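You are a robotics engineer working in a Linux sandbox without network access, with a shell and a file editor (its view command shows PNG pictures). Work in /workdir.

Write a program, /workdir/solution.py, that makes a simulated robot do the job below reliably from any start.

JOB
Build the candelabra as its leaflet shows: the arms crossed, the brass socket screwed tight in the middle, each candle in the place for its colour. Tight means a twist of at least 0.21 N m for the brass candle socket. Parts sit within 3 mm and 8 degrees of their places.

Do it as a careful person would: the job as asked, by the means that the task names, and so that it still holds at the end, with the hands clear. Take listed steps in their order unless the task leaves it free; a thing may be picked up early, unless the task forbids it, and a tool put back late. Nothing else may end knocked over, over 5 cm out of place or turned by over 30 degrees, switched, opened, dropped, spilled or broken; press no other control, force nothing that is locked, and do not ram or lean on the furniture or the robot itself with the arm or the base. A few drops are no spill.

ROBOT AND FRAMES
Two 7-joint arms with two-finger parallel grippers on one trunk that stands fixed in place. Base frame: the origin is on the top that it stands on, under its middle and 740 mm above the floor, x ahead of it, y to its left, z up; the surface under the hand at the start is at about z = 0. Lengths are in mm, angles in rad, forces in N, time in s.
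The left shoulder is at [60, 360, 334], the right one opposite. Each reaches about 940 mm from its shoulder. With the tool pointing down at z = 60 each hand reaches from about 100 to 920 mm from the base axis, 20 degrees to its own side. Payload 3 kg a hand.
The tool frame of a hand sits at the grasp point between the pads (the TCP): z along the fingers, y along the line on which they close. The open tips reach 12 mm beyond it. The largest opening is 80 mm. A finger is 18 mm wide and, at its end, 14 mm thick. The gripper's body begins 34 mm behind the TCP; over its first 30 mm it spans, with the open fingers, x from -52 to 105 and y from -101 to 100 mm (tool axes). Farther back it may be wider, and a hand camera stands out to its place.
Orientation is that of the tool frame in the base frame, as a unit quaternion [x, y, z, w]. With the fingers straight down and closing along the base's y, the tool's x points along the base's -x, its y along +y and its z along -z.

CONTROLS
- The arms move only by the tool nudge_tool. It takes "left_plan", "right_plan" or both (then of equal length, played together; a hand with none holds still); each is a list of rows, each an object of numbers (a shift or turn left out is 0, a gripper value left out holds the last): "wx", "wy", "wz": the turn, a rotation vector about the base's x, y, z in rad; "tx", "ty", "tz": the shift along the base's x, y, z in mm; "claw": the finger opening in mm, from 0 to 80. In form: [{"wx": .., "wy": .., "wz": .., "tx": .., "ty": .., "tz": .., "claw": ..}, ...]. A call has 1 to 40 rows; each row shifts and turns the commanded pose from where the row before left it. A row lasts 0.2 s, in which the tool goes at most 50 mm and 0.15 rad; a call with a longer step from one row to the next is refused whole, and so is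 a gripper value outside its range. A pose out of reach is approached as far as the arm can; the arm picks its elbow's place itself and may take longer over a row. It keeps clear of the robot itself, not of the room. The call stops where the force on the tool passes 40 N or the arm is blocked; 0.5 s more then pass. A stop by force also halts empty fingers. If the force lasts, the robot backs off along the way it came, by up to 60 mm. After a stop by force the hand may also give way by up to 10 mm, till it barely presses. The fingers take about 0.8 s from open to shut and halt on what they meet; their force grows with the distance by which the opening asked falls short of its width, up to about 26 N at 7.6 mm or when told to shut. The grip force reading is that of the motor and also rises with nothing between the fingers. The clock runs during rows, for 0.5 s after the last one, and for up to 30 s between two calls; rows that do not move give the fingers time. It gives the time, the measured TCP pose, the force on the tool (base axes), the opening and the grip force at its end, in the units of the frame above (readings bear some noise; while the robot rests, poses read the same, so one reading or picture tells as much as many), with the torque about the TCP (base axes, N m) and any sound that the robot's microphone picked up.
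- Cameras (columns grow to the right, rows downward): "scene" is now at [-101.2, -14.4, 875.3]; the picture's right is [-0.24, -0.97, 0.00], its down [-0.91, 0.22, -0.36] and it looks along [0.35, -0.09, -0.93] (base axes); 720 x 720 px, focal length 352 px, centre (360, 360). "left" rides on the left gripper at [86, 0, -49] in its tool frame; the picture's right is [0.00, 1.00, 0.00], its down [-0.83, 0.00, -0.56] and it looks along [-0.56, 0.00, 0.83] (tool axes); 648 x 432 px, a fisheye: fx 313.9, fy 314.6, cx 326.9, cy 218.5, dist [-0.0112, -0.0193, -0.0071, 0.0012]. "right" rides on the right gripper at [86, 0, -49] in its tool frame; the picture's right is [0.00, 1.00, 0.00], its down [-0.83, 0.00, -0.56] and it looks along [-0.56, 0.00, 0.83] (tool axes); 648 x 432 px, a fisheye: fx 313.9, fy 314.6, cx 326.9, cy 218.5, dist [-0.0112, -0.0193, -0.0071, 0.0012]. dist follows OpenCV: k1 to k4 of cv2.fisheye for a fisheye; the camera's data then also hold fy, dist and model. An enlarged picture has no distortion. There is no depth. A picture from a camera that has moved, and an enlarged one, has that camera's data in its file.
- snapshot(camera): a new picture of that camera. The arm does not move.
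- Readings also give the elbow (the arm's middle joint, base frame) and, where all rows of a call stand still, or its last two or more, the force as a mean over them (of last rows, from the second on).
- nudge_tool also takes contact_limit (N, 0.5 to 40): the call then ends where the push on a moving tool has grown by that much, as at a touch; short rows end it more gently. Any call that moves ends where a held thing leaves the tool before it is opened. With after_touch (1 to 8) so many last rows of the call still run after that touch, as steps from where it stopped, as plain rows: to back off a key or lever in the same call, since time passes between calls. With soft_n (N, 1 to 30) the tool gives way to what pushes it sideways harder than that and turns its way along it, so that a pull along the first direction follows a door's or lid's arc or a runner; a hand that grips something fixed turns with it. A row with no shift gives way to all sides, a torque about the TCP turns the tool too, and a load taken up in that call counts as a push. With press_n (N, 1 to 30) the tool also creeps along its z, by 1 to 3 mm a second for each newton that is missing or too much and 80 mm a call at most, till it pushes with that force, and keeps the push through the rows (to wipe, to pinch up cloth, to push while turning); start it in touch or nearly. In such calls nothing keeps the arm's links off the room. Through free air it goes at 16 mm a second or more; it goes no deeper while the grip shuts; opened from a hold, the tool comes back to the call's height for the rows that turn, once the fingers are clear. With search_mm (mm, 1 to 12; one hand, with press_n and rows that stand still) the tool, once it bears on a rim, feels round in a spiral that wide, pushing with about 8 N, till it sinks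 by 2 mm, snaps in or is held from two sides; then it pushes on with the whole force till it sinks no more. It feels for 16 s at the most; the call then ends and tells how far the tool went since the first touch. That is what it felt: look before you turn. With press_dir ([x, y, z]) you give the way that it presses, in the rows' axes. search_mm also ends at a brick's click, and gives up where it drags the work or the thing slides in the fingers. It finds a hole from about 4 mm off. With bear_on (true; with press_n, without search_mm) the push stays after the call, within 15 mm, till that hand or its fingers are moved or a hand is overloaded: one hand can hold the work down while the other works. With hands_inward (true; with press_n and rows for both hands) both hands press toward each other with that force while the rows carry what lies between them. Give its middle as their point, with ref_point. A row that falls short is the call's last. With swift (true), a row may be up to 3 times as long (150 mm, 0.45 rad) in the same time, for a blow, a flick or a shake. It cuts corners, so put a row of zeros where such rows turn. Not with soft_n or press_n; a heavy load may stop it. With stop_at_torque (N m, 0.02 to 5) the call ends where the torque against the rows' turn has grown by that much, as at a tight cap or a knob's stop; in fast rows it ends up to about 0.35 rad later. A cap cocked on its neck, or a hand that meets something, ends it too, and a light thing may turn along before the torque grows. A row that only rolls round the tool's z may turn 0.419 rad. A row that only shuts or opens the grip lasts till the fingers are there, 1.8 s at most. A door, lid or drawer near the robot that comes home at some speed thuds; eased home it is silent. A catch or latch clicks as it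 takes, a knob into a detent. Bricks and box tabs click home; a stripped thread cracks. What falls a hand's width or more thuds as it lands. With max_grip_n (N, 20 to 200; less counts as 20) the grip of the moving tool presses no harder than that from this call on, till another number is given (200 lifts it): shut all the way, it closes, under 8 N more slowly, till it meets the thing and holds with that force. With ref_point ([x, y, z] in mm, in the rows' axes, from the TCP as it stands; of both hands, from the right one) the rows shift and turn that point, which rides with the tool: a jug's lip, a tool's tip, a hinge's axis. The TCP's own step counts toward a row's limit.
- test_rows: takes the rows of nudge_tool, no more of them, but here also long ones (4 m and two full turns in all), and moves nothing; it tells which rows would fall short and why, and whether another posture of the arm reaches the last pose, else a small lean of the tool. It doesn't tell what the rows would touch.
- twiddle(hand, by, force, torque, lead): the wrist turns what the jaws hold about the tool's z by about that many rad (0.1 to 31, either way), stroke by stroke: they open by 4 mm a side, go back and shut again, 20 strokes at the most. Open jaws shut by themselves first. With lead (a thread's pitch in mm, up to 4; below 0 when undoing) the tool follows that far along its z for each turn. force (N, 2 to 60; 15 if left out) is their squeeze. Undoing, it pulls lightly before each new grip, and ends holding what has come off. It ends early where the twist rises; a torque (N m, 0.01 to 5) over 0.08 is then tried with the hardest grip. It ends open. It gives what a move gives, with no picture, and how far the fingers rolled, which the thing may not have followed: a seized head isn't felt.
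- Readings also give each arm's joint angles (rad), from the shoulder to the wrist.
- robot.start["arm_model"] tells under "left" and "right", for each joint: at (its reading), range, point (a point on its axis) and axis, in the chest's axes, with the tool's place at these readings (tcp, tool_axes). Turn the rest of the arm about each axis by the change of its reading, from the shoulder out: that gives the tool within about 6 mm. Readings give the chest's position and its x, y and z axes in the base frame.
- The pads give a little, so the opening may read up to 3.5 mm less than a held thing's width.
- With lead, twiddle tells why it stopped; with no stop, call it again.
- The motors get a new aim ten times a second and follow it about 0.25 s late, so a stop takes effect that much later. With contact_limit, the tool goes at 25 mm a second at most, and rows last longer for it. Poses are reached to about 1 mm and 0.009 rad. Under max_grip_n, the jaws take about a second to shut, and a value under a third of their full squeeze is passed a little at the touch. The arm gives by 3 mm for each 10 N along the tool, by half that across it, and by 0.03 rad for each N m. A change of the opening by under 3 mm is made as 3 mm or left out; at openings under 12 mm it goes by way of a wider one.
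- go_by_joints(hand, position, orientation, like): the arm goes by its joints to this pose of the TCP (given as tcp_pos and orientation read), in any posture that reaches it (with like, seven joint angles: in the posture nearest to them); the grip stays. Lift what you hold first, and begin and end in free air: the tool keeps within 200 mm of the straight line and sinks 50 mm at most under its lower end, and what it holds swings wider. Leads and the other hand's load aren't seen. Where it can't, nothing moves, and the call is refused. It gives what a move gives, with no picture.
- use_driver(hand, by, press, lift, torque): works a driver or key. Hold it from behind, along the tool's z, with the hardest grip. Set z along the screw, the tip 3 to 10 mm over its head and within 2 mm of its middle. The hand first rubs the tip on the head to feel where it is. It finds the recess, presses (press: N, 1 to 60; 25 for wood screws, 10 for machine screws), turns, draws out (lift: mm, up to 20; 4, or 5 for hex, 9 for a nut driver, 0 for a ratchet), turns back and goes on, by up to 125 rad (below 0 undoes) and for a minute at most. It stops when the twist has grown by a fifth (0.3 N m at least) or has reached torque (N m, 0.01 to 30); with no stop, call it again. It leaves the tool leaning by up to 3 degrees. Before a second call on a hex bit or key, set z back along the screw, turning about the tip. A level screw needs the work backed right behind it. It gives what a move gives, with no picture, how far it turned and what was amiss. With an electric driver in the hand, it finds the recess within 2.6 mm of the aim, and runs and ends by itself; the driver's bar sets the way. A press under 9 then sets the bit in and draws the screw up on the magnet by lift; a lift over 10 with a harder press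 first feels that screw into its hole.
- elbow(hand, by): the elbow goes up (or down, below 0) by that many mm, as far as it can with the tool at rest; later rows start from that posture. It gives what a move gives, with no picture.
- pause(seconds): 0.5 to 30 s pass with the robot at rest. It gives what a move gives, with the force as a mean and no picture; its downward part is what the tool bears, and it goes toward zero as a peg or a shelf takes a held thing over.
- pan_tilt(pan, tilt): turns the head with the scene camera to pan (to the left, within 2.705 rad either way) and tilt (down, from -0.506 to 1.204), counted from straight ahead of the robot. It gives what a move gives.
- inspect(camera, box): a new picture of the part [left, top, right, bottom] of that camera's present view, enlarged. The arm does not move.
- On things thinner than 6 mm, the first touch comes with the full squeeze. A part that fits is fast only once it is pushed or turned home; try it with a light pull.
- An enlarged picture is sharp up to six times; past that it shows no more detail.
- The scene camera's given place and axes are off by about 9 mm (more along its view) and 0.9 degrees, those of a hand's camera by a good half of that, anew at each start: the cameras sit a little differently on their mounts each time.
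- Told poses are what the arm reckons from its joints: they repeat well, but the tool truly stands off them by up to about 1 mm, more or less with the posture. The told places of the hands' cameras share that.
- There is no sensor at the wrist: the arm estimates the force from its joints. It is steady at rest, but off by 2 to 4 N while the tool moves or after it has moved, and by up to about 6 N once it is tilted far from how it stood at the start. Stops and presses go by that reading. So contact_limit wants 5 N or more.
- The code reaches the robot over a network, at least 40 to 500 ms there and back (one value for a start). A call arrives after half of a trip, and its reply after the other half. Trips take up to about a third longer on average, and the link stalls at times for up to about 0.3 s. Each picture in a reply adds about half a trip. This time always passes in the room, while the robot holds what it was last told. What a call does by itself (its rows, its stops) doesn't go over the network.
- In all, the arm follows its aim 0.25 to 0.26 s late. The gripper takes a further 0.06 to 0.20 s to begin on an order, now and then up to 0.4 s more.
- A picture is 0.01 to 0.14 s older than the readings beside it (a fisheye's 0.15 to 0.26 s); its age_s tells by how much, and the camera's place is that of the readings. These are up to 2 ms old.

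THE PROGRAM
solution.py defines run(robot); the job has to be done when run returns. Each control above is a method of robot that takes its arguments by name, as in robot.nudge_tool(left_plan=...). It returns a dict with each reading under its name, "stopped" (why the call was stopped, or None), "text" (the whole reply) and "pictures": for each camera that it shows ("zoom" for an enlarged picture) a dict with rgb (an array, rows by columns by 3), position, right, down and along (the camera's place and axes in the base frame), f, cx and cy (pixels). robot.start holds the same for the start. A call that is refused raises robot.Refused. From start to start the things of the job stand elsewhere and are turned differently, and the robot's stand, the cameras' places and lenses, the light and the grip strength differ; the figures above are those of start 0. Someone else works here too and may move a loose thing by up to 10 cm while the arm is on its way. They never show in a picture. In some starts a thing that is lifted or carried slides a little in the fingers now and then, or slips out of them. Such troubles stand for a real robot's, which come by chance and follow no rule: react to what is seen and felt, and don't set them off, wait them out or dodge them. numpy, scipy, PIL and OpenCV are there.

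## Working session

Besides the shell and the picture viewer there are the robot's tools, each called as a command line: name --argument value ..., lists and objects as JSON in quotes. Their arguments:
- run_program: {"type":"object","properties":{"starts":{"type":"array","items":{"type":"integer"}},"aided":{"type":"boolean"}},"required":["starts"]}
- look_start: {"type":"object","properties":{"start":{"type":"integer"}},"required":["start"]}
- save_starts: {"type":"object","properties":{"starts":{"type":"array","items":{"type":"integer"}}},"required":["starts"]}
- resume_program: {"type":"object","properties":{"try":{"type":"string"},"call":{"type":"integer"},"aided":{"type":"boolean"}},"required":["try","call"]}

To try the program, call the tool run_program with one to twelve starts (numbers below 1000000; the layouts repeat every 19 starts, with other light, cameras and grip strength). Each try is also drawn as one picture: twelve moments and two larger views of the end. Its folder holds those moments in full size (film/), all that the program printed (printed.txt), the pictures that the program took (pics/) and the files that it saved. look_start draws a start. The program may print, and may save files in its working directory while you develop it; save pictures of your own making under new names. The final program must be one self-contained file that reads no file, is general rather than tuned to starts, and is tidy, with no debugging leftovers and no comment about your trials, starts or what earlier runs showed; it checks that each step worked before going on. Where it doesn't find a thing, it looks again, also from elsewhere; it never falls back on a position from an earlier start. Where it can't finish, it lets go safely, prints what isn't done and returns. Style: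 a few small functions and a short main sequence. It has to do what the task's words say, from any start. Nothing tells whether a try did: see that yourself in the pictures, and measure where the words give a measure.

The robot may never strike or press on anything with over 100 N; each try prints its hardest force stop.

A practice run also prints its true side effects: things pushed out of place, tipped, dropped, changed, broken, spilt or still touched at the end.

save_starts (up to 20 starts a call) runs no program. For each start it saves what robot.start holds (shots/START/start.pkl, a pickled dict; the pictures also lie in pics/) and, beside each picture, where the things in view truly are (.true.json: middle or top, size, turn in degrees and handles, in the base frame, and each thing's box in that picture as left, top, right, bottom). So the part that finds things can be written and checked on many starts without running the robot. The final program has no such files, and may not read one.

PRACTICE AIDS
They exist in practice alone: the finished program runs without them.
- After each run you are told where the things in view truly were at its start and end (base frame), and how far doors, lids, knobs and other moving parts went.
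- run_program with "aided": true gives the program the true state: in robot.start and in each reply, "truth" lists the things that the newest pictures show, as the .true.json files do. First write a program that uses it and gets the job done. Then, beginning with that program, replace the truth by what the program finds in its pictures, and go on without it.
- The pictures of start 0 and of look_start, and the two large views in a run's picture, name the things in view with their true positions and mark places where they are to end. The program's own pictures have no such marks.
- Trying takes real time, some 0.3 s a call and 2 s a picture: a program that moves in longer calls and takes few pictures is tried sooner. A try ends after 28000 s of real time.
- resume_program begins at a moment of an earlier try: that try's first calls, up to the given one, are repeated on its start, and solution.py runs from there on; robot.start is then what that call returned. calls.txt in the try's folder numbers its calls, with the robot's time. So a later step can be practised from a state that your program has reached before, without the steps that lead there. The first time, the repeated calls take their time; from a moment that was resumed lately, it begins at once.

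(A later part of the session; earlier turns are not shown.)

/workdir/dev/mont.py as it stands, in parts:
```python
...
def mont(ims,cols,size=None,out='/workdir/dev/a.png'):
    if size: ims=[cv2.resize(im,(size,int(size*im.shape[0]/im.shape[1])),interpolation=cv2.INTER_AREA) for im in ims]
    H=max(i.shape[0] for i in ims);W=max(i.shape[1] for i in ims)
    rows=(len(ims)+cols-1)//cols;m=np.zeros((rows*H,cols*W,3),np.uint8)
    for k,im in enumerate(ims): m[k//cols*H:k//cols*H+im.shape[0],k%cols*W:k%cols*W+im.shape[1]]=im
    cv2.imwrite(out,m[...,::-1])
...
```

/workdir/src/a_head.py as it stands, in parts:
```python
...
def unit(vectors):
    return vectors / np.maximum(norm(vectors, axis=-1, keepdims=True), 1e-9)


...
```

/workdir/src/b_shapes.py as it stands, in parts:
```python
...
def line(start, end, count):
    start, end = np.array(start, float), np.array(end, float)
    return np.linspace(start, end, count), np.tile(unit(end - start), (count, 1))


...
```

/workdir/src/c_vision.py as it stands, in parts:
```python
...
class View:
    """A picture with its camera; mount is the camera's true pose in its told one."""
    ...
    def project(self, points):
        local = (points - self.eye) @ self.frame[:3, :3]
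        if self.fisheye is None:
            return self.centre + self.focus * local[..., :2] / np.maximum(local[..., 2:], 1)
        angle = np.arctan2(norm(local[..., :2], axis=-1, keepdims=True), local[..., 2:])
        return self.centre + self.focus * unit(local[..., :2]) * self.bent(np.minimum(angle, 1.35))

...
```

```bash
cd /workdir; ls; ls dev src runs; cat src/a_head.py src/b_shapes.py src/c_vision.py
```

```text
dev
pics
runs
shots
solution.py
src
start0
dev:
__pycache__
a.png
b.png
ba1.py
ba2.py
cal.py
ex.py
geo.py
kin.py
load.py
m0.npy
m0.png
m1.npy
m1.png
m2.png
m3.png
mL0.npy
mont.py
rep.py
rep2.py

runs:
002_start0
003_start0
003_start13
003_start3
003_start7
004_start0
005_start0
006_start0
007_start0

src:
a_head.py
b_shapes.py
c_vision.py
"""Builds the candelabra of the leaflet with two arms and their hand cameras.

Lengths are in mm, angles in rad. A pose is a 4 x 4 matrix in the base frame.
"""
from dataclasses import dataclass
from itertools import product

import cv2
import numpy as np
from numpy.linalg import inv, norm
from scipy.optimize import least_squares
from scipy.spatial.transform import Rotation


class Setback(Exception):
    """A step went wrong in a way that another try may mend."""


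# ---------------------------------------------------------------- geometry

def pose(at=(0, 0, 0), axes=np.eye(3)):
    result = np.eye(4)
    result[:3, :3], result[:3, 3] = axes, at
    return result


def turn(vector):
    return Rotation.from_rotvec(vector).as_matrix()


def about(axis, angle):
    """Rotation matrices about x (0), y (1) or z (2), for one angle or many."""
    i, j = (axis + 1) % 3, (axis + 2) % 3
    result = np.zeros(np.shape(angle) + (3, 3))
    result[..., axis, axis] = 1
    result[..., i, i] = result[..., j, j] = np.cos(angle)
    result[..., j, i], result[..., i, j] = np.sin(angle), -np.sin(angle)
    return result


def upright(at, yaw=0.0):
    return pose(at, about(2, yaw))


def shifted(frame, by):
    return pose(frame[:3, 3] + by, frame[:3, :3])


def raised(frame, by):
    return shifted(frame, (0, 0, by))


def carry(frame, points):
    return np.asarray(points) @ frame[:3, :3].T + frame[:3, 3]


def yaw_of(frame):
    return np.arctan2(frame[1, 0], frame[0, 0])


def lean_of(frame):
    return np.arccos(np.clip(frame[2, 2], -1, 1))


def unit(vectors):
    return vectors / np.maximum(norm(vectors, axis=-1, keepdims=True), 1e-9)


def difference(start, end):
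    """The shift and the rotation vector that take one pose to another."""
    return np.r_[end[:3, 3] - start[:3, 3], Rotation.from_matrix(end[:3, :3] @ start[:3, :3].T).as_rotvec()]


def grid(reach, step):
    """Offsets on a lattice; reach and step hold one value for each axis."""
    axes = [s * np.arange(-round(r / s), round(r / s) + 1) for r, s in np.broadcast(reach, step)]
    return np.stack(np.meshgrid(*axes), -1).reshape(-1, len(axes))


# ---------------------------------------------------------------- shapes of the parts

def ring(radius, z, centre=(0, 0)):
    """Points and tangents of a level circle."""
    angle = np.linspace(0, 2 * np.pi, int(np.clip(4 * radius, 24, 60)), endpoint=False)
    c, s = np.cos(angle), np.sin(angle)
    return np.c_[centre[0] + radius * c, centre[1] + radius * s, z + 0 * c], np.c_[-s, c, 0 * c]


def line(start, end, count):
    start, end = np.array(start, float), np.array(end, float)
    return np.linspace(start, end, count), np.tile(unit(end - start), (count, 1))


def joined(edges):
    return tuple(map(np.vstack, zip(*edges)))


class Turned:
    """A round part. Outside and bore are profiles of (radius, height); rims are its sharp circles."""

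    def __init__(self, outside, rims, bore=((0, 0),)):
        self.outside, self.bore = np.array(outside, float).T, np.array(bore, float).T
        self.rims = joined([ring(*rim) for rim in rims])
        self.radius, self.height = self.outside.max(1)

    def holds(self, points):
        radius, z = norm(points[..., :2], axis=-1), points[..., 2]
        outer = np.interp(z, *self.outside[::-1], left=0, right=0)
        return (radius < outer - 0.15) & (radius > np.interp(z, *self.bore[::-1]) - 0.01)

    def outline(self, eye):
        """Where the lines of sight graze the part."""
        z = np.linspace(self.outside[1, 0], self.height, 26)[1:-1]
        below, radius, above = (np.interp(z + dz, *self.outside[::-1]) for dz in (-0.01, 0, 0.01))
        slope = (above - below) / 0.02
        cosine = (radius + slope * (eye[2] - z)) / max(norm(eye[:2]), 1e-6)
        z, radius, slope, cosine = (np.tile(v[abs(cosine) < 1], 2) for v in (z, radius, slope, cosine))
        angle = np.arctan2(eye[1], eye[0]) + np.arccos(cosine) * np.repeat([1, -1], len(z) // 2)
        points = np.c_[radius * np.cos(angle), radius * np.sin(angle), z]
        return points, unit(np.cross(np.c_[np.cos(angle), np.sin(angle), -slope], eye - points))

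    def edges(self, eye):
        return in_sight(joined([self.rims, self.outline(eye)]), eye, self.holds)


def in_sight(edges, eye, holds):
    """Leaves out the edges that a solid hides from the eye."""
    points, tangents = edges
    way = points[:, None] + np.geomspace(0.6, 60, 30)[:, None] * unit(eye - points)[:, None]
    clear = ~holds(way).any(1)
    return points[clear], tangents[clear]


# ---------------------------------------------------------------- fitting shapes to pictures

class View:
    """A picture with its camera; mount is the camera's true pose in its told one."""

    def __init__(self, picture, mount):
        axes = np.column_stack([picture['right'], picture['down'], picture['along']])
        self.told = pose(picture['position'], Rotation.from_matrix(axes).as_matrix())
        self.frame = self.told @ mount
        self.eye = self.frame[:3, 3]
        self.rgb = picture['rgb']
        self.focus = np.array([picture['f'], picture.get('fy', picture['f'])])
        self.centre = np.array([picture['cx'], picture['cy']])
        self.fisheye = picture['dist'] if picture.get('model') == 'fisheye' else None
        self.blurs = {}

    def bent(self, angle):
        """Distance from the picture's centre, in focal lengths, of a ray at this angle."""
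        if self.fisheye is None:
            return np.tan(np.minimum(angle, 1.5))
        return angle * (1 + sum(k * angle ** (2 * n + 2) for n, k in enumerate(self.fisheye)))

    def project(self, points):
        local = (points - self.eye) @ self.frame[:3, :3]
        if self.fisheye is None:
            return self.centre + self.focus * local[..., :2] / np.maximum(local[..., 2:], 1)
        angle = np.arctan2(norm(local[..., :2], axis=-1, keepdims=True), local[..., 2:])
        return self.centre + self.focus * unit(local[..., :2]) * self.bent(np.minimum(angle, 1.35))

    def rays(self, pixels):
        flat = (pixels - self.centre) / self.focus
        angles = np.linspace(0, 1.35, 2000)
        angle = np.interp(norm(flat, axis=-1, keepdims=True), self.bent(angles), angles)
        return np.concatenate([unit(flat) * np.sin(angle), np.cos(angle)], -1) @ self.frame[:3, :3].T

    def on_level(self, pixels, z):
        rays = self.rays(pixels)
        return self.eye + rays * (z - self.eye[2]) / np.minimum(rays[..., 2:], -0.02)

    def shows(self, pixels):
        return ((pixels > 2) & (pixels < np.array(self.rgb.shape[1::-1]) - 3)).all(-1)

    def pixels_per_mm(self, point):
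        return self.focus[0] / norm(point - self.eye)

    def edge_map(self, blur):
        """The structure tensor (xx, xy, yy) of the colours, scaled to the height of a step."""
        blur = round(max(blur, 0.8), 1)
        if blur not in self.blurs:
            smooth = cv2.GaussianBlur(self.rgb.astype(np.float32), (0, 0), blur) * (1.25 * np.hypot(blur, 0.8))
            dx, dy = (cv2.Sobel(smooth, -1, a, 1 - a, ksize=1) for a in (1, 0))
            self.blurs[blur] = np.dstack([(a * b).mean(2) for a, b in ((dx, dx), (dx, dy), (dy, dy))])
        return self.blurs[blur]

    def contrast(self, pixels, normals, blur):
        """Height of the step in colour across the normals, less that along them."""
        maps = pixels.astype(np.float32)
        xx, xy, yy = cv2.split(cv2.remap(self.edge_map(blur), maps, None, cv2.INTER_LINEAR))
        nx, ny = normals[..., 0], normals[..., 1]
        across = np.maximum(xx * nx * nx + 2 * xy * nx * ny + yy * ny * ny, 0)
        return np.maximum(np.sqrt(across) - 1.5 * np.sqrt(np.maximum(xx + yy - across, 0)), 0)


def model_edges(shape, frame, view):
    """The shape's edges that the view shows: points, tangents, pixels and normals in the picture."""
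    points, tangents = shape.edges(carry(inv(frame), view.eye))
    points, tangents = carry(frame, points), tangents @ frame[:3, :3].T
    pixels = view.project(points)
    along = unit(view.project(points + 0.01 * tangents) - pixels)
    keep = view.shows(pixels)
    return points[keep], tangents[keep], pixels[keep], along[keep, ::-1] * (1, -1)


def likely_poses(shape, frames, view, offsets, blur_mm, count):
    """The few shifted frames whose edges fall best on edges of the picture."""
    peaks = []
    for frame in frames:
        points, _, _, normals = model_edges(shape, frame, view)
        if len(points) < 12:
            continue
        every = slice(None, None, len(points) // 120 + 1)
        blur = blur_mm * view.pixels_per_mm(frame[:3, 3])
        contrast = np.vstack([view.contrast(view.project(points[every] + some[:, None]), normals[every], blur)
                              for some in np.array_split(offsets, len(offsets) // 4000 + 1)])
        score = (contrast / (contrast + 15)).mean(1)
        for _ in range(count):
            best = score.argmax()
            peaks.append((score[best], shifted(frame, offsets[best])))
            score[norm(offsets - offsets[best], axis=1) <= 3 * blur_mm] = -1
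    return [frame for score, frame in sorted(peaks, key=lambda peak: -peak[0])[:count] if score > 0]


def edge_residuals(shape, frame, view, window):
    """For each model edge: its distance from the nearest strong edge, and how a move changes that."""
    points, tangents, pixels, normals = model_edges(shape, frame, view)
    if not len(points):
        return np.zeros(0), np.zeros((0, 6))
    scale = view.pixels_per_mm(frame[:3, 3])
    width = max(window * scale, 2)
    steps = np.linspace(-width, width, 25)
    contrast = view.contrast(pixels[:, None] + steps[:, None] * normals[:, None], normals[:, None], 0.12 * scale)
    before, here, after = contrast[:, :-2], contrast[:, 1:-1], contrast[:, 2:]
    merit = np.sqrt(here) * np.exp(-(steps[1:-1] / width) ** 2) * ((here >= before) & (here >= after) & (here > 6))
    pick = np.arange(len(points)), merit.argmax(1)
    bend = np.minimum(before - 2 * here + after, -1e-6)[pick]
    found = steps[pick[1] + 1] + (steps[1] - steps[0]) * np.clip(0.5 * (before - after)[pick] / bend, -1, 1)
    planes = unit(np.cross(view.rays(pixels + found[:, None] * normals), tangents))
    distance = np.where(merit[pick] > 0, ((points - view.eye) * planes).sum(1), 99)
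    return distance, np.hstack([planes, np.cross(points - frame[:3, 3], planes)])


def refine(shape, frame, views, slack, axes=np.eye(3), windows=(0.9, 0.7, 0.5, 0.4, 0.4)):
    """Moves the frame till its edges fit. Slack tells how far it may shift along and turn about the axes."""
    freedom = np.kron(np.eye(2), axes) * slack
    grain = max(1.0, 4 / min(view.pixels_per_mm(frame[:3, 3]) for view in views))
    moved, weight = np.zeros(6), np.zeros(1)
    for window in grain * np.array(windows):
        distance, slope = map(np.concatenate, zip(*(edge_residuals(shape, frame, v, window) for v in views)))
        if len(distance) < 12:
            return frame, 0.0
        slope, step = slope @ freedom, np.zeros(6)
        for _ in range(3):
            weight = 1 / (1 + ((distance + slope @ step) / (0.4 * window)) ** 2) ** 2
            trust = weight / 0.3 ** 2
            step = -np.linalg.solve((slope.T * trust) @ slope + np.eye(6), slope.T @ (trust * distance) + moved)
        moved += step
        change = freedom @ step
        frame = pose(frame[:3, 3] + change[:3], turn(change[3:]) @ frame[:3, :3])
    return frame, weight.mean()


def fit(shape, frames, view, offsets, slack, axes=np.eye(3), blur_mm=0.4):
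    """Searches the offsets from the frames for the shape. Gives its pose and the share of its edges seen."""
    found = [refine(shape, frame, [view], slack, axes) for frame in likely_poses(shape, frames, view, offsets, blur_mm, 3)]
    return max(found, key=lambda result: result[1], default=(frames[0], 0.0))
```

```bash
cd /workdir; cat dev/kin.py dev/ex.py dev/mont.py dev/load.py dev/cal.py dev/geo.py
```

```text
import numpy as np
SIDE={'left':1,'right':-1}
LO=np.array([-2.862,-1.728,-2.862,0.105,-2.862,-0.576,-3.648]);HI=np.array([2.862,1.728,2.862,3.037,2.862,3.124,2.077])
UPPER=np.array([82.5,0,316]);FORE=np.array([-82.5,0,384]);WRIST=np.array([-88.,0,207]);SH=np.array([60.,-360,334])
def rz(a):
    c,s=np.cos(a),np.sin(a);o=0*c
    return np.moveaxis(np.array([[c,-s,o],[s,c,o],[o,o,o+1]]),(0,1),(-2,-1))
def ry(a):
    c,s=np.cos(a),np.sin(a);o=0*c
    return np.moveaxis(np.array([[c,o,s],[o,o+1,o],[-s,o,c]]),(0,1),(-2,-1))
def fk(hand,q):
    q=np.moveaxis(np.asarray(q,float),-1,0);m=np.array([1,-SIDE[hand],1])
    R3=rz(q[0])@ry(q[1])@rz(q[2]);R4=R3@ry(q[3]);R6=R4@rz(q[4])@ry(q[5]);R=R6@rz(q[6])
    E=SH+R3@UPPER;W=E+R4@FORE;p=W+R6@WRIST
    return p*m,R*np.outer(m,m),E*m,W*m
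def ik(hand,p,R,q7=np.arange(-3.6,2.05,.04)):
    m=np.array([1,-SIDE[hand],1]);p=p*m;R=R*np.outer(m,m)
    R6=R@rz(-q7);d=p-R6@WRIST-SH
    a,b=np.linalg.norm(UPPER),np.linalg.norm(FORE)
    with np.errstate(invalid='ignore'):
        q4=np.arccos(((d**2).sum(1)-a*a-b*b)/(2*a*b))+np.arctan2(82.5,316)+np.arctan2(82.5,384)
        v4=ry(-q4)@UPPER+FORE;v6=np.einsum('nji,nj->ni',R6,d);s=np.arcsin(-v6[:,1]/v4[:,0])
    out=[]
    for q5 in (s,np.pi-s):
        q6=np.arctan2(v4[:,0]*np.cos(q5),v4[:,2])-np.arctan2(v6[:,0],v6[:,2])
        R3=R6@ry(-q6)@rz(-q5)@ry(-q4)
        for k in (1,-1):
            out.append(np.c_[np.arctan2(k*R3[:,1,2],k*R3[:,0,2]),k*np.arccos(np.clip(R3[:,2,2],-1,1)),np.arctan2(k*R3[:,2,1],-k*R3[:,2,0]),q4,q5,q6,q7])
    q=np.vstack(out);q=(q-LO)%(2*np.pi)+LO
    return q[(q<=HI).all(1)]
if __name__=='__main__':
    import pickle;from ex import ori
    np.set_printoptions(suppress=True,precision=2,linewidth=160)
    for l in pickle.load(open('/workdir/runs/004_start0/log.pkl','rb'))[::12]:
        for h in SIDE:
            q=l['r'][h+'_joint angles'];p,R,E,W=fk(h,q);s=ik(h,p,R,np.array([q[6]]))
            print(h,p-l['r'][h+'_tcp_pos'],E-l['r'][h+'_elbow'],np.abs(s-q).max(1).min())
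    for d in (110,130,160,190,220,250,280,320):
      for z in(10,130):
        best=None
        for h in np.arange(-3,3.2,.25):
            s=ik('right',np.array([60+d,-360,z]),ori(h))
            if len(s):
                mg=np.minimum(s-LO,HI-s).min(1);E=fk('right',s)[2];k=np.argmax(np.minimum(mg,.15)+E[:,2]*3e-4)
                sc=min(mg[k],.15)+E[k,2]*3e-4
                if best is None or sc>best[0]:best=(sc,h,s[k],E[k])
        print(d,z,best[1:] if best else None)
"""helpers for exploration runs"""
import numpy as np, pickle, cv2, time
from scipy.spatial.transform import Rotation as Rot
DOWN=np.array([[-1.,0,0],[0,1,0],[0,0,-1]])
def ori(h,tilt=0.):
    return Rot.from_euler('z',h).as_matrix()@Rot.from_euler('y',-tilt).as_matrix()@DOWN
def project(p,X):
    X=np.atleast_2d(X)-p['position']
    c=np.stack([X@p['right'],X@p['down'],X@p['along']],1)
    if p.get('model')=='fisheye':
        r=np.hypot(c[:,0],c[:,1]);th=np.arctan2(r,c[:,2]);k=p['dist']
        d=th*(1+k[0]*th**2+k[1]*th**4+k[2]*th**6+k[3]*th**8)/np.maximum(r,1e-9)
        return np.stack([p['cx']+p['f']*c[:,0]*d,p['cy']+p['fy']*c[:,1]*d],1)
    return np.stack([p['cx']+p['f']*c[:,0]/c[:,2],p['cy']+p['f']*c[:,1]/c[:,2]],1)
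class Ex:
    def __init__(s,robot):
        s.robot=robot;s.r=dict(robot.start);s.log=[];s.out=open('log.txt','w');s.n=0
        s.fish={h:robot.start['pictures'][h] for h in('left','right')} if robot.start.get('pictures') else {}
    def say(s,*a): print(*a,file=s.out,flush=True)
    def call(s,name,**k):
        r=getattr(s.robot,name)(**k);s.n+=1
        if 'time' in r: s.r=r
        return r
    def pose(s,h): return np.array(s.r[h+'_tcp_pos']),Rot.from_quat(s.r[h+'_orientation']).as_matrix()
    def heading(s,h):
        R=s.pose(h)[1];y=R[:,1];return np.arctan2(-y[0],y[1])
    def go(s,h,p,R=None,claw=None,step=40,via=None,hold=0,**k):
        p0,R0=s.pose(h);R=R0 if R is None else R
        w=Rot.from_matrix(R@R0.T).as_rotvec();d=np.array(p)-p0
        n=int(max(1,np.ceil(np.linalg.norm(d)/step),np.ceil(np.linalg.norm(w)/.14)))
        row=dict(zip(('tx','ty','tz','wx','wy','wz'),map(float,np.r_[d,w]/n)))
        if claw is not None: row['claw']=claw
        rows=[row]*n+[{'tx':0}]*hold
        for i in range(0,len(rows),40):
            r=s.call('nudge_tool',**{h+'_plan':rows[i:i+40]},**k)
            if r['stopped']: s.say('STOP',r['stopped']);break
        p1,R1=s.pose(h)
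        s.say(s.n,h,'go',np.round(p,1),'err',np.round(p1-p,2),np.round(Rot.from_matrix(R1@R.T).as_rotvec(),4),'F',r[h+'_ft_force'],'gap',r[h+'_finger_gap'],r[h+'_finger_force'],'q',r[h+'_joint angles'])
        return r
    def nominal(s,h):
        p,R=s.pose(h);c=dict(f=313.9,fy=314.6,cx=326.9,cy=218.5,dist=[-0.0112,-0.0193,-0.0071,0.0012],model='fisheye')
        c.update(s.fish.get(h,{}))
        c.update(position=p+R@[86,0,-49],right=R@[0,1,0],down=R@[-.8268,0,-.5625],along=R@[-.5625,0,.8268]);return c
    def zoom(s,h,X,half,tag=''):
        c=s.nominal(h);u=project(c,X)[0];d=np.linalg.norm(np.array(X)-c['position']);k=max(54,half*c['f']/d)
        u=np.clip(u,k,[648-k,432-k])
        r=s.call('inspect',camera=h,box=[int(u[0]-k),int(u[1]-k),int(u[0]+k),int(u[1]+k)])
        return s.keep(r['pictures']['zoom'],h,tag,X)
    def snap(s,h,tag=''):
        return s.keep(s.call('snapshot',camera=h)['pictures'][h],h,tag,None)
    def keep(s,p,h,tag,X):
        s.log.append(dict(pic=p,hand=h,tag=tag,X=X,r={k:v for k,v in s.r.items() if k not in('pictures','text')}));return p
    def save(s): pickle.dump(s.log,open('log.pkl','wb'))
import kin
def best(h,p,R,near=None):
    s=kin.ik(h,np.array(p,float),R,np.arange(-3.6,2.05,.01));mg=np.minimum(s-kin.LO,kin.HI-s).min(1);E=kin.fk(h,s)[2]
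    sc=np.minimum(mg,.15)*2+E[:,2]*1e-3-.05*np.abs(s[:,[2,4]]).sum(1)
    if near is not None: sc=sc-np.abs(s-near).sum(1)
    return s[np.argmax(sc)]
def joints(s,h,p,R,q=None):
    if q is None:q=best(h,p,R)
    t0=s.r['time'];w=time.time();q0=s.r[h+'_joint angles']
    try: r=s.call('go_by_joints',hand=h,position=[float(v) for v in p],orientation=Rot.from_matrix(R).as_quat().tolist(),like=[float(v) for v in q])
    except s.robot.Refused as x: s.say('REFUSED',p,x);return None
    p1,R1=s.pose(h)
    s.say(s.n,h,'joints',np.round(p,1),'err',np.round(p1-p,2),np.round(Rot.from_matrix(R1@R.T).as_rotvec(),4),'dq',np.round(r[h+'_joint angles']-q,2),'t',round(r['time']-t0,1),round(time.time()-w,1),'max',np.abs(q-q0).max().round(2),r['stopped'],[l for l in r['text'].split('\n') if not l.startswith(('left','right','chest','head','time'))])
    return r
Ex.joints=joints
import sys,pickle,cv2,numpy as np
def mont(ims,cols,size=None,out='/workdir/dev/a.png'):
    if size: ims=[cv2.resize(im,(size,int(size*im.shape[0]/im.shape[1])),interpolation=cv2.INTER_AREA) for im in ims]
    H=max(i.shape[0] for i in ims);W=max(i.shape[1] for i in ims)
    rows=(len(ims)+cols-1)//cols;m=np.zeros((rows*H,cols*W,3),np.uint8)
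    for k,im in enumerate(ims): m[k//cols*H:k//cols*H+im.shape[0],k%cols*W:k%cols*W+im.shape[1]]=im
    cv2.imwrite(out,m[...,::-1])
if __name__=='__main__':
    L=pickle.load(open(sys.argv[1]+'/log.pkl','rb'))
    mont([l['pic']['rgb'] for l in L if l['tag'] in sys.argv[4:]],int(sys.argv[2]),int(sys.argv[3]))
import glob,sys,pickle,numpy as np,cv2,types
sys.path.insert(0,'/workdir/dev')
from mont import mont
np.set_printoptions(suppress=True,precision=2,linewidth=170)
for f in sorted(glob.glob('/workdir/src/*.py')): exec(compile(open(f).read(),f,'exec'),globals())
def overlay(view,items,size=None,crop=None):
    im=view.rgb.copy()
    for (shape,frame),col in zip(items,[(0,255,0),(255,0,255),(255,255,0),(0,255,255)]*9):
        for u in model_edges(shape,frame,view)[2]: cv2.circle(im,(int(u[0]*16),int(u[1]*16)),24,col,-1,cv2.LINE_AA,4)
    return im
def mountof(m): return pose(m[:3],turn(m[3:]))
from load import *
PAN=Turned([(23,0),(23,9)],[(23,9),(21.6,9),(4.5,3)],[(4.5,0),(4.5,3),(21.6,3.5),(21.6,9)])
L=pickle.load(open('/workdir/runs/007_start0/log.pkl','rb'))
import time
for it,m in enumerate([np.zeros(6)]):
    obs=[]
    for l in L:
        if l['tag']!='pan':continue
        v=View(l['pic'],mountof(m));t=time.time()
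        X=np.array([179,-148,0.]);ray=unit(X-v.eye)
        off=(grid((14,14,0),.7)[:,None]+np.arange(-12,13,4)[:,None]*ray).reshape(-1,3)
        T,s=fit(PAN,[upright(X)],v,off,[9,9,9,0,0,0],blur_mm=.5)
        obs.append((v.told,carry(inv(v.frame),carry(T,[0,0,7]))));print(T[:3,3],round(s,2),round(time.time()-t,2))
def res(x):
    M=mountof(x[:6]);out=[]
    for told,c in obs:
        e=carry(inv(told@M),np.r_[x[6:8],7])-c;r=unit(c);out.append(e-.9*r*(e@r))
    return np.concatenate(out)
r=least_squares(res,np.r_[np.zeros(6),179,-148]);print(r.x*[1,1,1,1e3,1e3,1e3,1,1]);print(r.fun.reshape(-1,3))
M=mountof(r.x[:6]);np.save('/workdir/dev/mL0.npy',M)
print([round((carry(inv(told@M),np.r_[r.x[6:8],7])-c)@unit(c),2) for told,c in obs])
import numpy as np, pickle, cv2
from scipy.spatial.transform import Rotation as Rot
from scipy.optimize import least_squares
from scipy.ndimage import map_coordinates
def camera(p,m):
    A=np.stack([p['right'],p['down'],p['along']],1);u,_,v=np.linalg.svd(A);A=u@v
    return p['position']+A@m[:3],A@Rot.from_rotvec(m[3:6]).as_matrix()
def proj(p,m,X):
    C,A=camera(p,m);c=(X-C)@A
    return np.stack([p['cx']+p['f']*c[:,0]/c[:,2],p['cy']+p['f']*c[:,1]/c[:,2]],1)
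def ray(p,m,uv):
    C,A=camera(p,m);uv=np.atleast_2d(uv)
    d=np.c_[(uv[:,0]-p['cx'])/p['f'],(uv[:,1]-p['cy'])/p['f'],np.ones(len(uv))]@A.T
    return C,d/np.linalg.norm(d,axis=1)[:,None]
def onz(p,m,uv,z):
    C,d=ray(p,m,uv);return C+d*((z-C[2])/d[:,2])[:,None]
def circle(c,r,z,n=60):
    a=np.arange(n)*2*np.pi/n
    return np.c_[c[0]+r*np.cos(a),c[1]+r*np.sin(a),np.full(n,z)],np.c_[-np.sin(a),np.cos(a),0*a]
def find(p,m,P,T,w):
    if 'img' not in p: p['img']=cv2.GaussianBlur(p['rgb'].astype(np.float32),(0,0),1.2)
    u=proj(p,m,P);t=proj(p,m,P+.01*T)-u;t/=np.linalg.norm(t,axis=1)[:,None];n=np.c_[t[:,1],-t[:,0]]
    s=np.arange(-w-1,w+1.01,.5);g=u[:,None]+s[None,:,None]*n[:,None]
    v=cv2.remap(p['img'],g[...,0].astype(np.float32),g[...,1].astype(np.float32),cv2.INTER_CUBIC,borderMode=cv2.BORDER_REPLICATE)
    G=np.linalg.norm(v[:,2:]-v[:,:-2],axis=2);s=s[1:-1]
    k=np.clip(np.argmax(G*np.exp(-(s/w)**2),1),1,len(s)-2);i=np.arange(len(k))
    a,b,c=G[i,k-1],G[i,k],G[i,k+1];ok=(b>=a)&(b>=c)&(b>4)
    off=s[k]+.5*np.clip(.5*(a-c)/np.minimum(a-2*b+c,-1e-6),-1,1)
    return u+off[:,None]*n,n,ok
def ortho(p,m,c,z,half,res=.1):
    g=np.arange(-half,half,res);X,Y=np.meshgrid(c[0]+g,c[1]-g)
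    u=proj(p,m,np.c_[X.ravel(),Y.ravel(),np.full(X.size,z)]).reshape(*X.shape,2).astype(np.float32)
    return cv2.remap(p['rgb'],u[...,0],u[...,1],cv2.INTER_LINEAR)
```

View /workdir/start0/pics/000_scene.png

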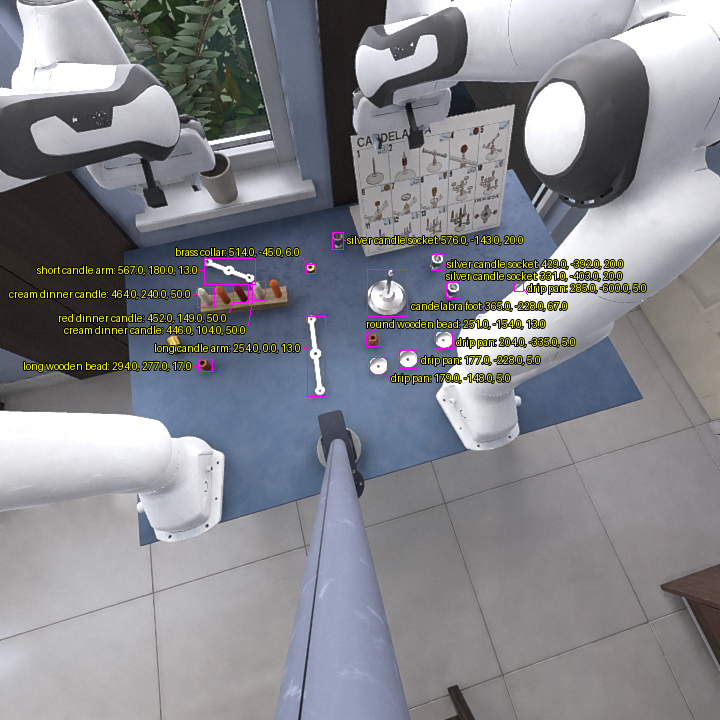

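```bash
cd /workdir; python3 dev/mont.py runs/007_start0 4 400 s_pan s_rbead s_foot s_stem s_end s_sock s_collar sock brass sarm rack s_lbead s_brass s_candle; python3 -c "
import pickle,numpy as np
for l in pickle.load(open('runs/007_start0/log.pkl','rb')): print(l['tag'],l['hand'],l['X'],np.round(l['pic']['position']),np.round(l['pic']['along'],2),round(l['pic']['f']))
"
```

```text
pan left [179, -148, 5] [160. -64. 111.] [ 0.12 -0.55 -0.83] 1288
pan left [179, -148, 5] [ 173. -122.  150.] [ 0.13 -0.55 -0.83] 1162
pan left [179, -148, 5] [161. -64. 270.] [ 0.12 -0.55 -0.83] 1684
pan left [179, -148, 5] [143.  15. 170.] [ 0.12 -0.55 -0.83] 1769
pan left [179, -148, 5] [ 259. -118.  130.] [-0.53 -0.19 -0.83] 1470
pan left [179, -148, 5] [  93. -156.  130.] [ 0.56  0.06 -0.83] 1468
pan left [179, -148, 5] [ 203. -140.  210.] [-0.53 -0.18 -0.83] 1407
pan left [179, -148, 5] [  34. -162.  210.] [ 0.56  0.06 -0.83] 1841
s_pan left [179, -148, 5] [203.  40.  42.] [-0.13 -0.99  0.01] 1767
s_rbead left [251, -154, 13] [238.  35.  42.] [ 0.07 -1.    0.01] 1793
s_foot left [365, -228, 40] [235. -27.  54.] [ 0.54 -0.84  0.01] 949
s_stem left [365, -228, 100] [235. -27.  54.] [ 0.54 -0.84  0.01] 1780
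s_stem left [365, -228, 122] [ 296. -118.  142.] [ 0.54 -0.84  0.01] 1793
s_end left [353, -10.5, 12] [284. 166.  41.] [ 0.37 -0.93  0.01] 1791
s_sock left [576, -143, 20] [506. 107.  42.] [ 0.27 -0.96  0.01] 1820
s_collar left [514, -45, 6] [506. 107.  42.] [ 0.27 -0.96  0.01] 1639
sock left [576, -143, 30] [ 565. -131.  170.] [ 0.39 -0.4  -0.83] 1098
sock left [576, -143, 30] [516. -82. 140.] [ 0.39 -0.4  -0.83] 1416
sock left [576, -143, 30] [ 497. -176.  161.] [ 0.52  0.22 -0.83] 1633
brass left [366, 350, 15] [360. 350. 250.] [ 0.56  0.   -0.83] 1317
sarm left [567, 180, 10] [545. 196. 250.] [ 0.47 -0.32 -0.83] 660
rack left [452, 149, 40] [426. 149. 349.] [ 0.56  0.   -0.83] 526
s_lbead right [294, 277, 17] [226. 101.  84.] [0.36 0.93 0.01] 1612
s_brass right [366, 350, 15] [226. 101.  84.] [0.36 0.93 0.01] 1675
s_candle right [440, 58, 60] [ 322. -126.   87.] [0.54 0.84 0.01] 1211
```

View /workdir/dev/a.png

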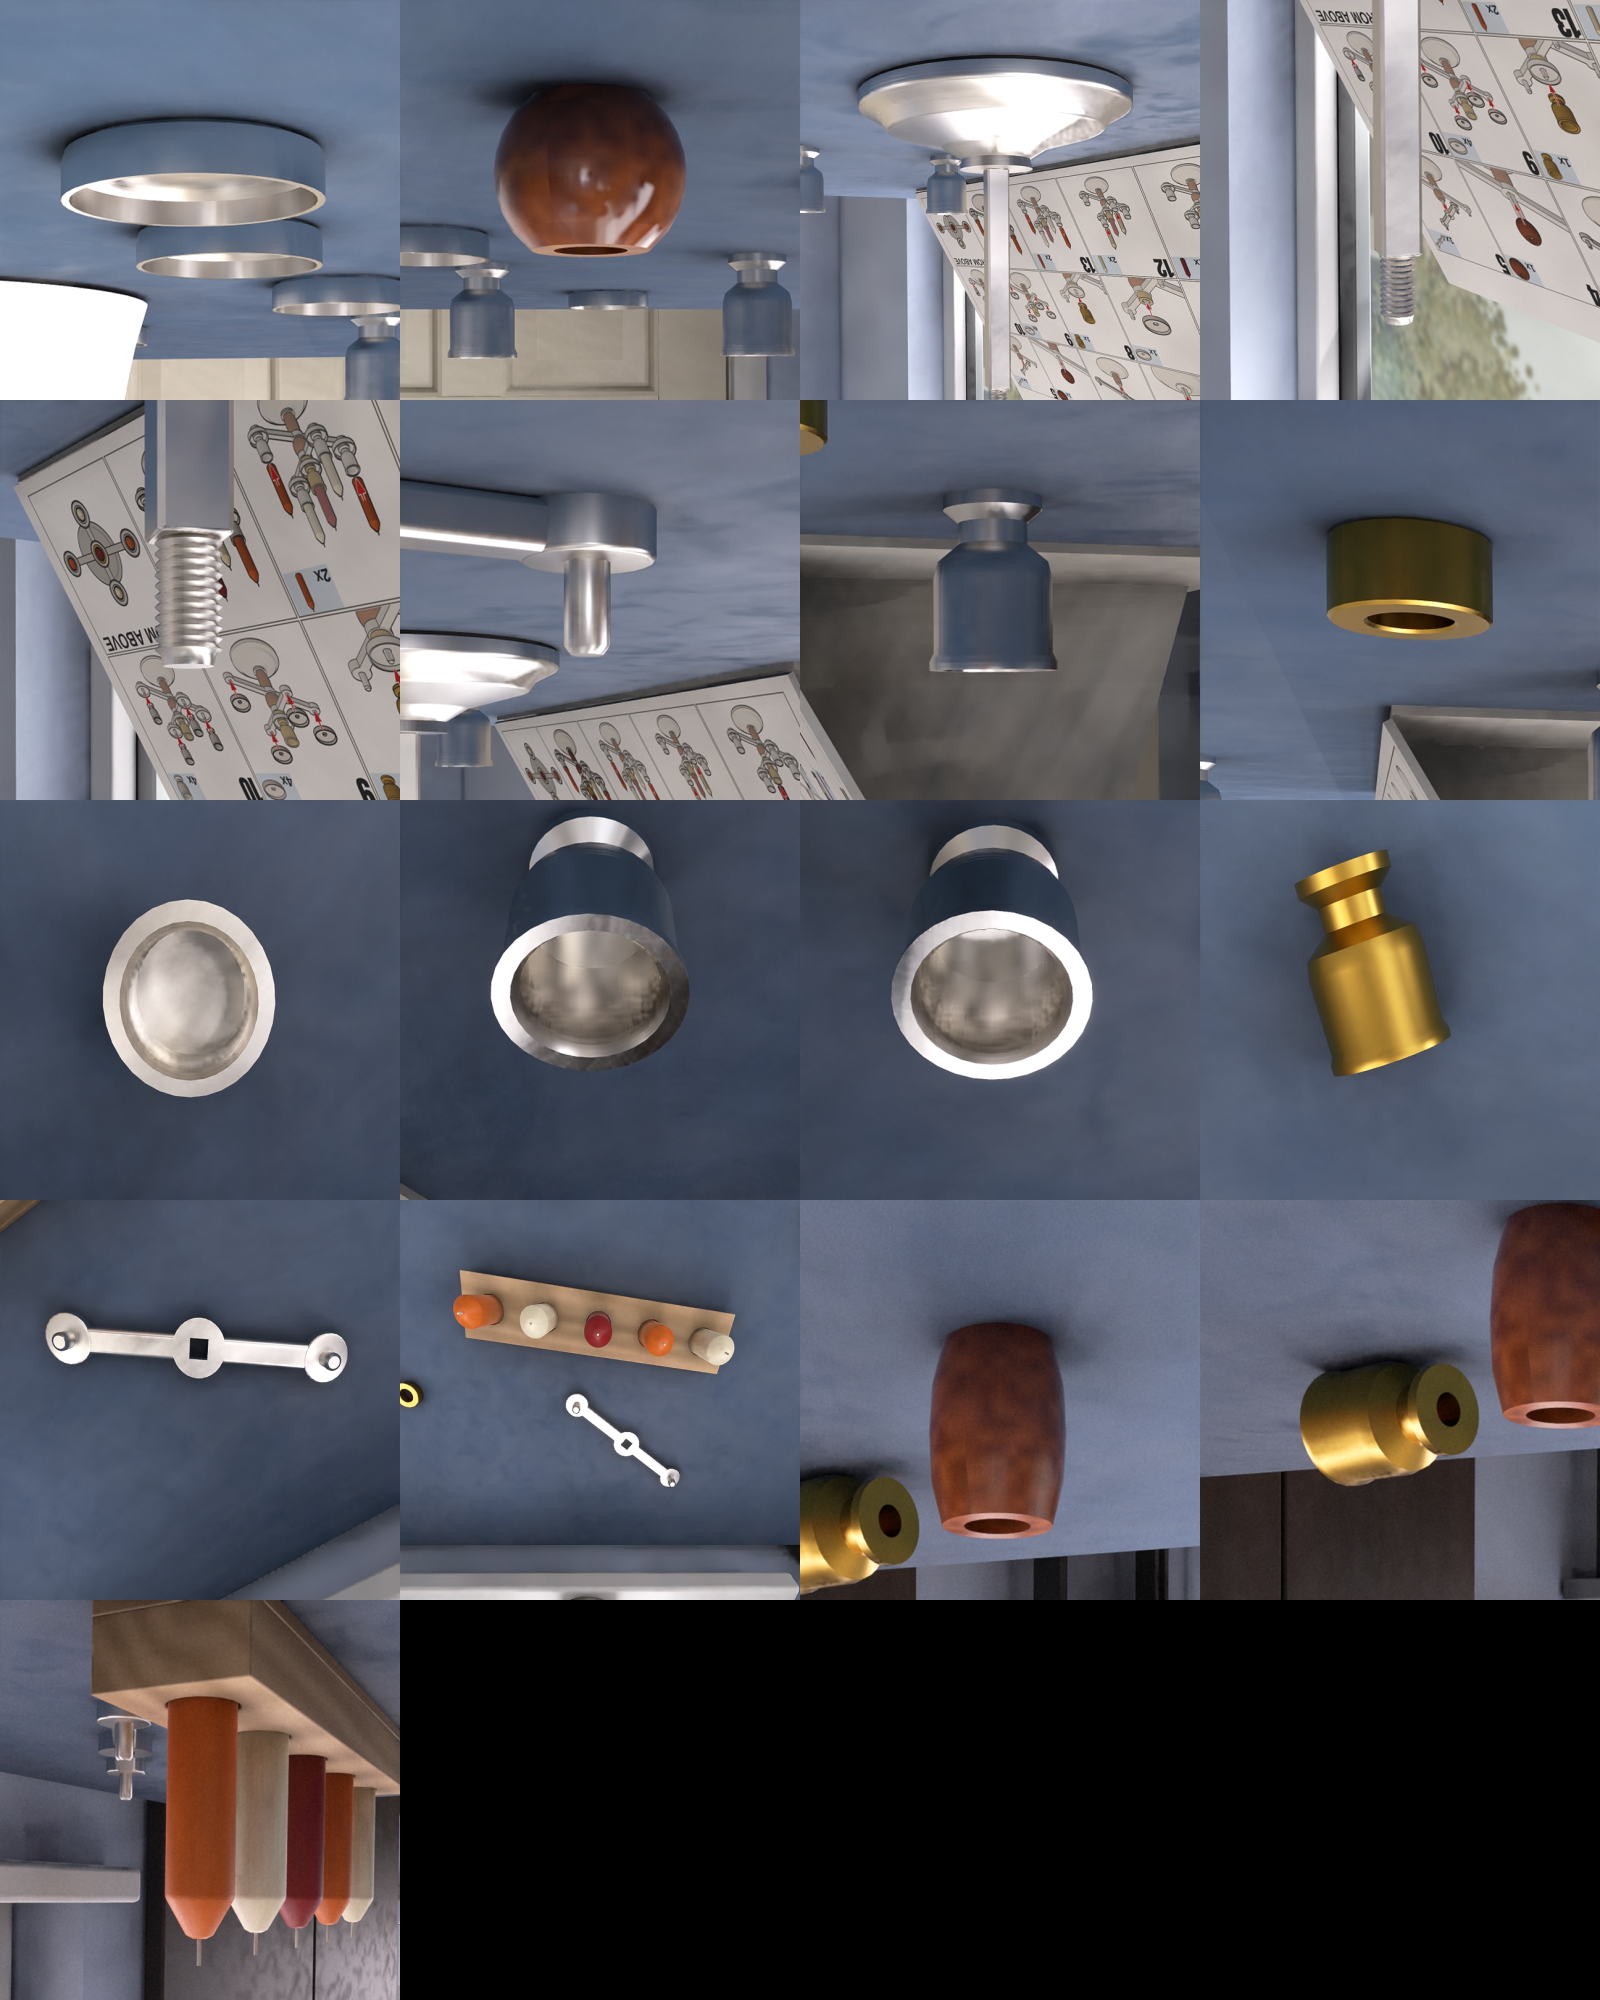

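```bash
cd /workdir/dev; cat > prof.py <<'E'
from load import *
L=pickle.load(open('/workdir/runs/007_start0/log.pkl','rb'));M=np.load('mL0.npy')
def get(tag,k=0): return [l for l in L if l['tag']==tag][k]
def rect(v,o,ex,ey,xr,yr,res,step=5):
    xs=np.arange(*xr,res);ys=np.arange(yr[1],yr[0],-res);X,Y=np.meshgrid(xs,ys)
    u=v.project(np.array(o)+X[...,None]*ex+Y[...,None]*ey).astype(np.float32)
    im=cv2.remap(v.rgb,u,None,cv2.INTER_CUBIC);g=im.copy()
    for x in np.arange(np.ceil(xr[0]/step)*step,xr[1],step):
        c=int((x-xr[0])/res);cv2.line(g,(c,0),(c,9999),(0,255,0),1);cv2.putText(im,str(int(x)),(c+2,12),0,.4,(255,255,0));cv2.putText(g,str(int(x)),(c+2,12),0,.4,(255,255,0))
    for y in np.arange(np.ceil(yr[0]/step)*step,yr[1],step):
        c=int((yr[1]-y)/res);cv2.line(g,(0,c),(9999,c),(0,255,0),1);cv2.putText(im,str(int(y)),(2,c-2),0,.4,(255,255,0));cv2.putText(g,str(int(y)),(2,c-2),0,.4,(255,255,0))
    return cv2.addWeighted(im,.65,g,.35,0)
def side(l,xy,xr,yr,res,m=None):
    v=View(l['pic'],M if m is None else m);d=unit(np.r_[np.array(xy)-v.eye[:2],0]);return rect(v,np.r_[xy,0],np.cross(d,[0,0,1]),np.array([0,0,1.]),xr,yr,res)
if __name__=='__main__':
    ims=[side(get('s_sock'),(576,-143),(-25,25),(-5,45),1/14),side(get('s_rbead'),(251,-154),(-25,25),(-10,40),1/14),
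     side(get('s_end'),(353.5,-10.5),(-25,25),(-10,40),1/14),side(get('s_stem',1),(365,-228),(-25,25),(95,145),1/14)]
    mont(ims,2)
E
python3 prof.py
```

```text
(no output)
```

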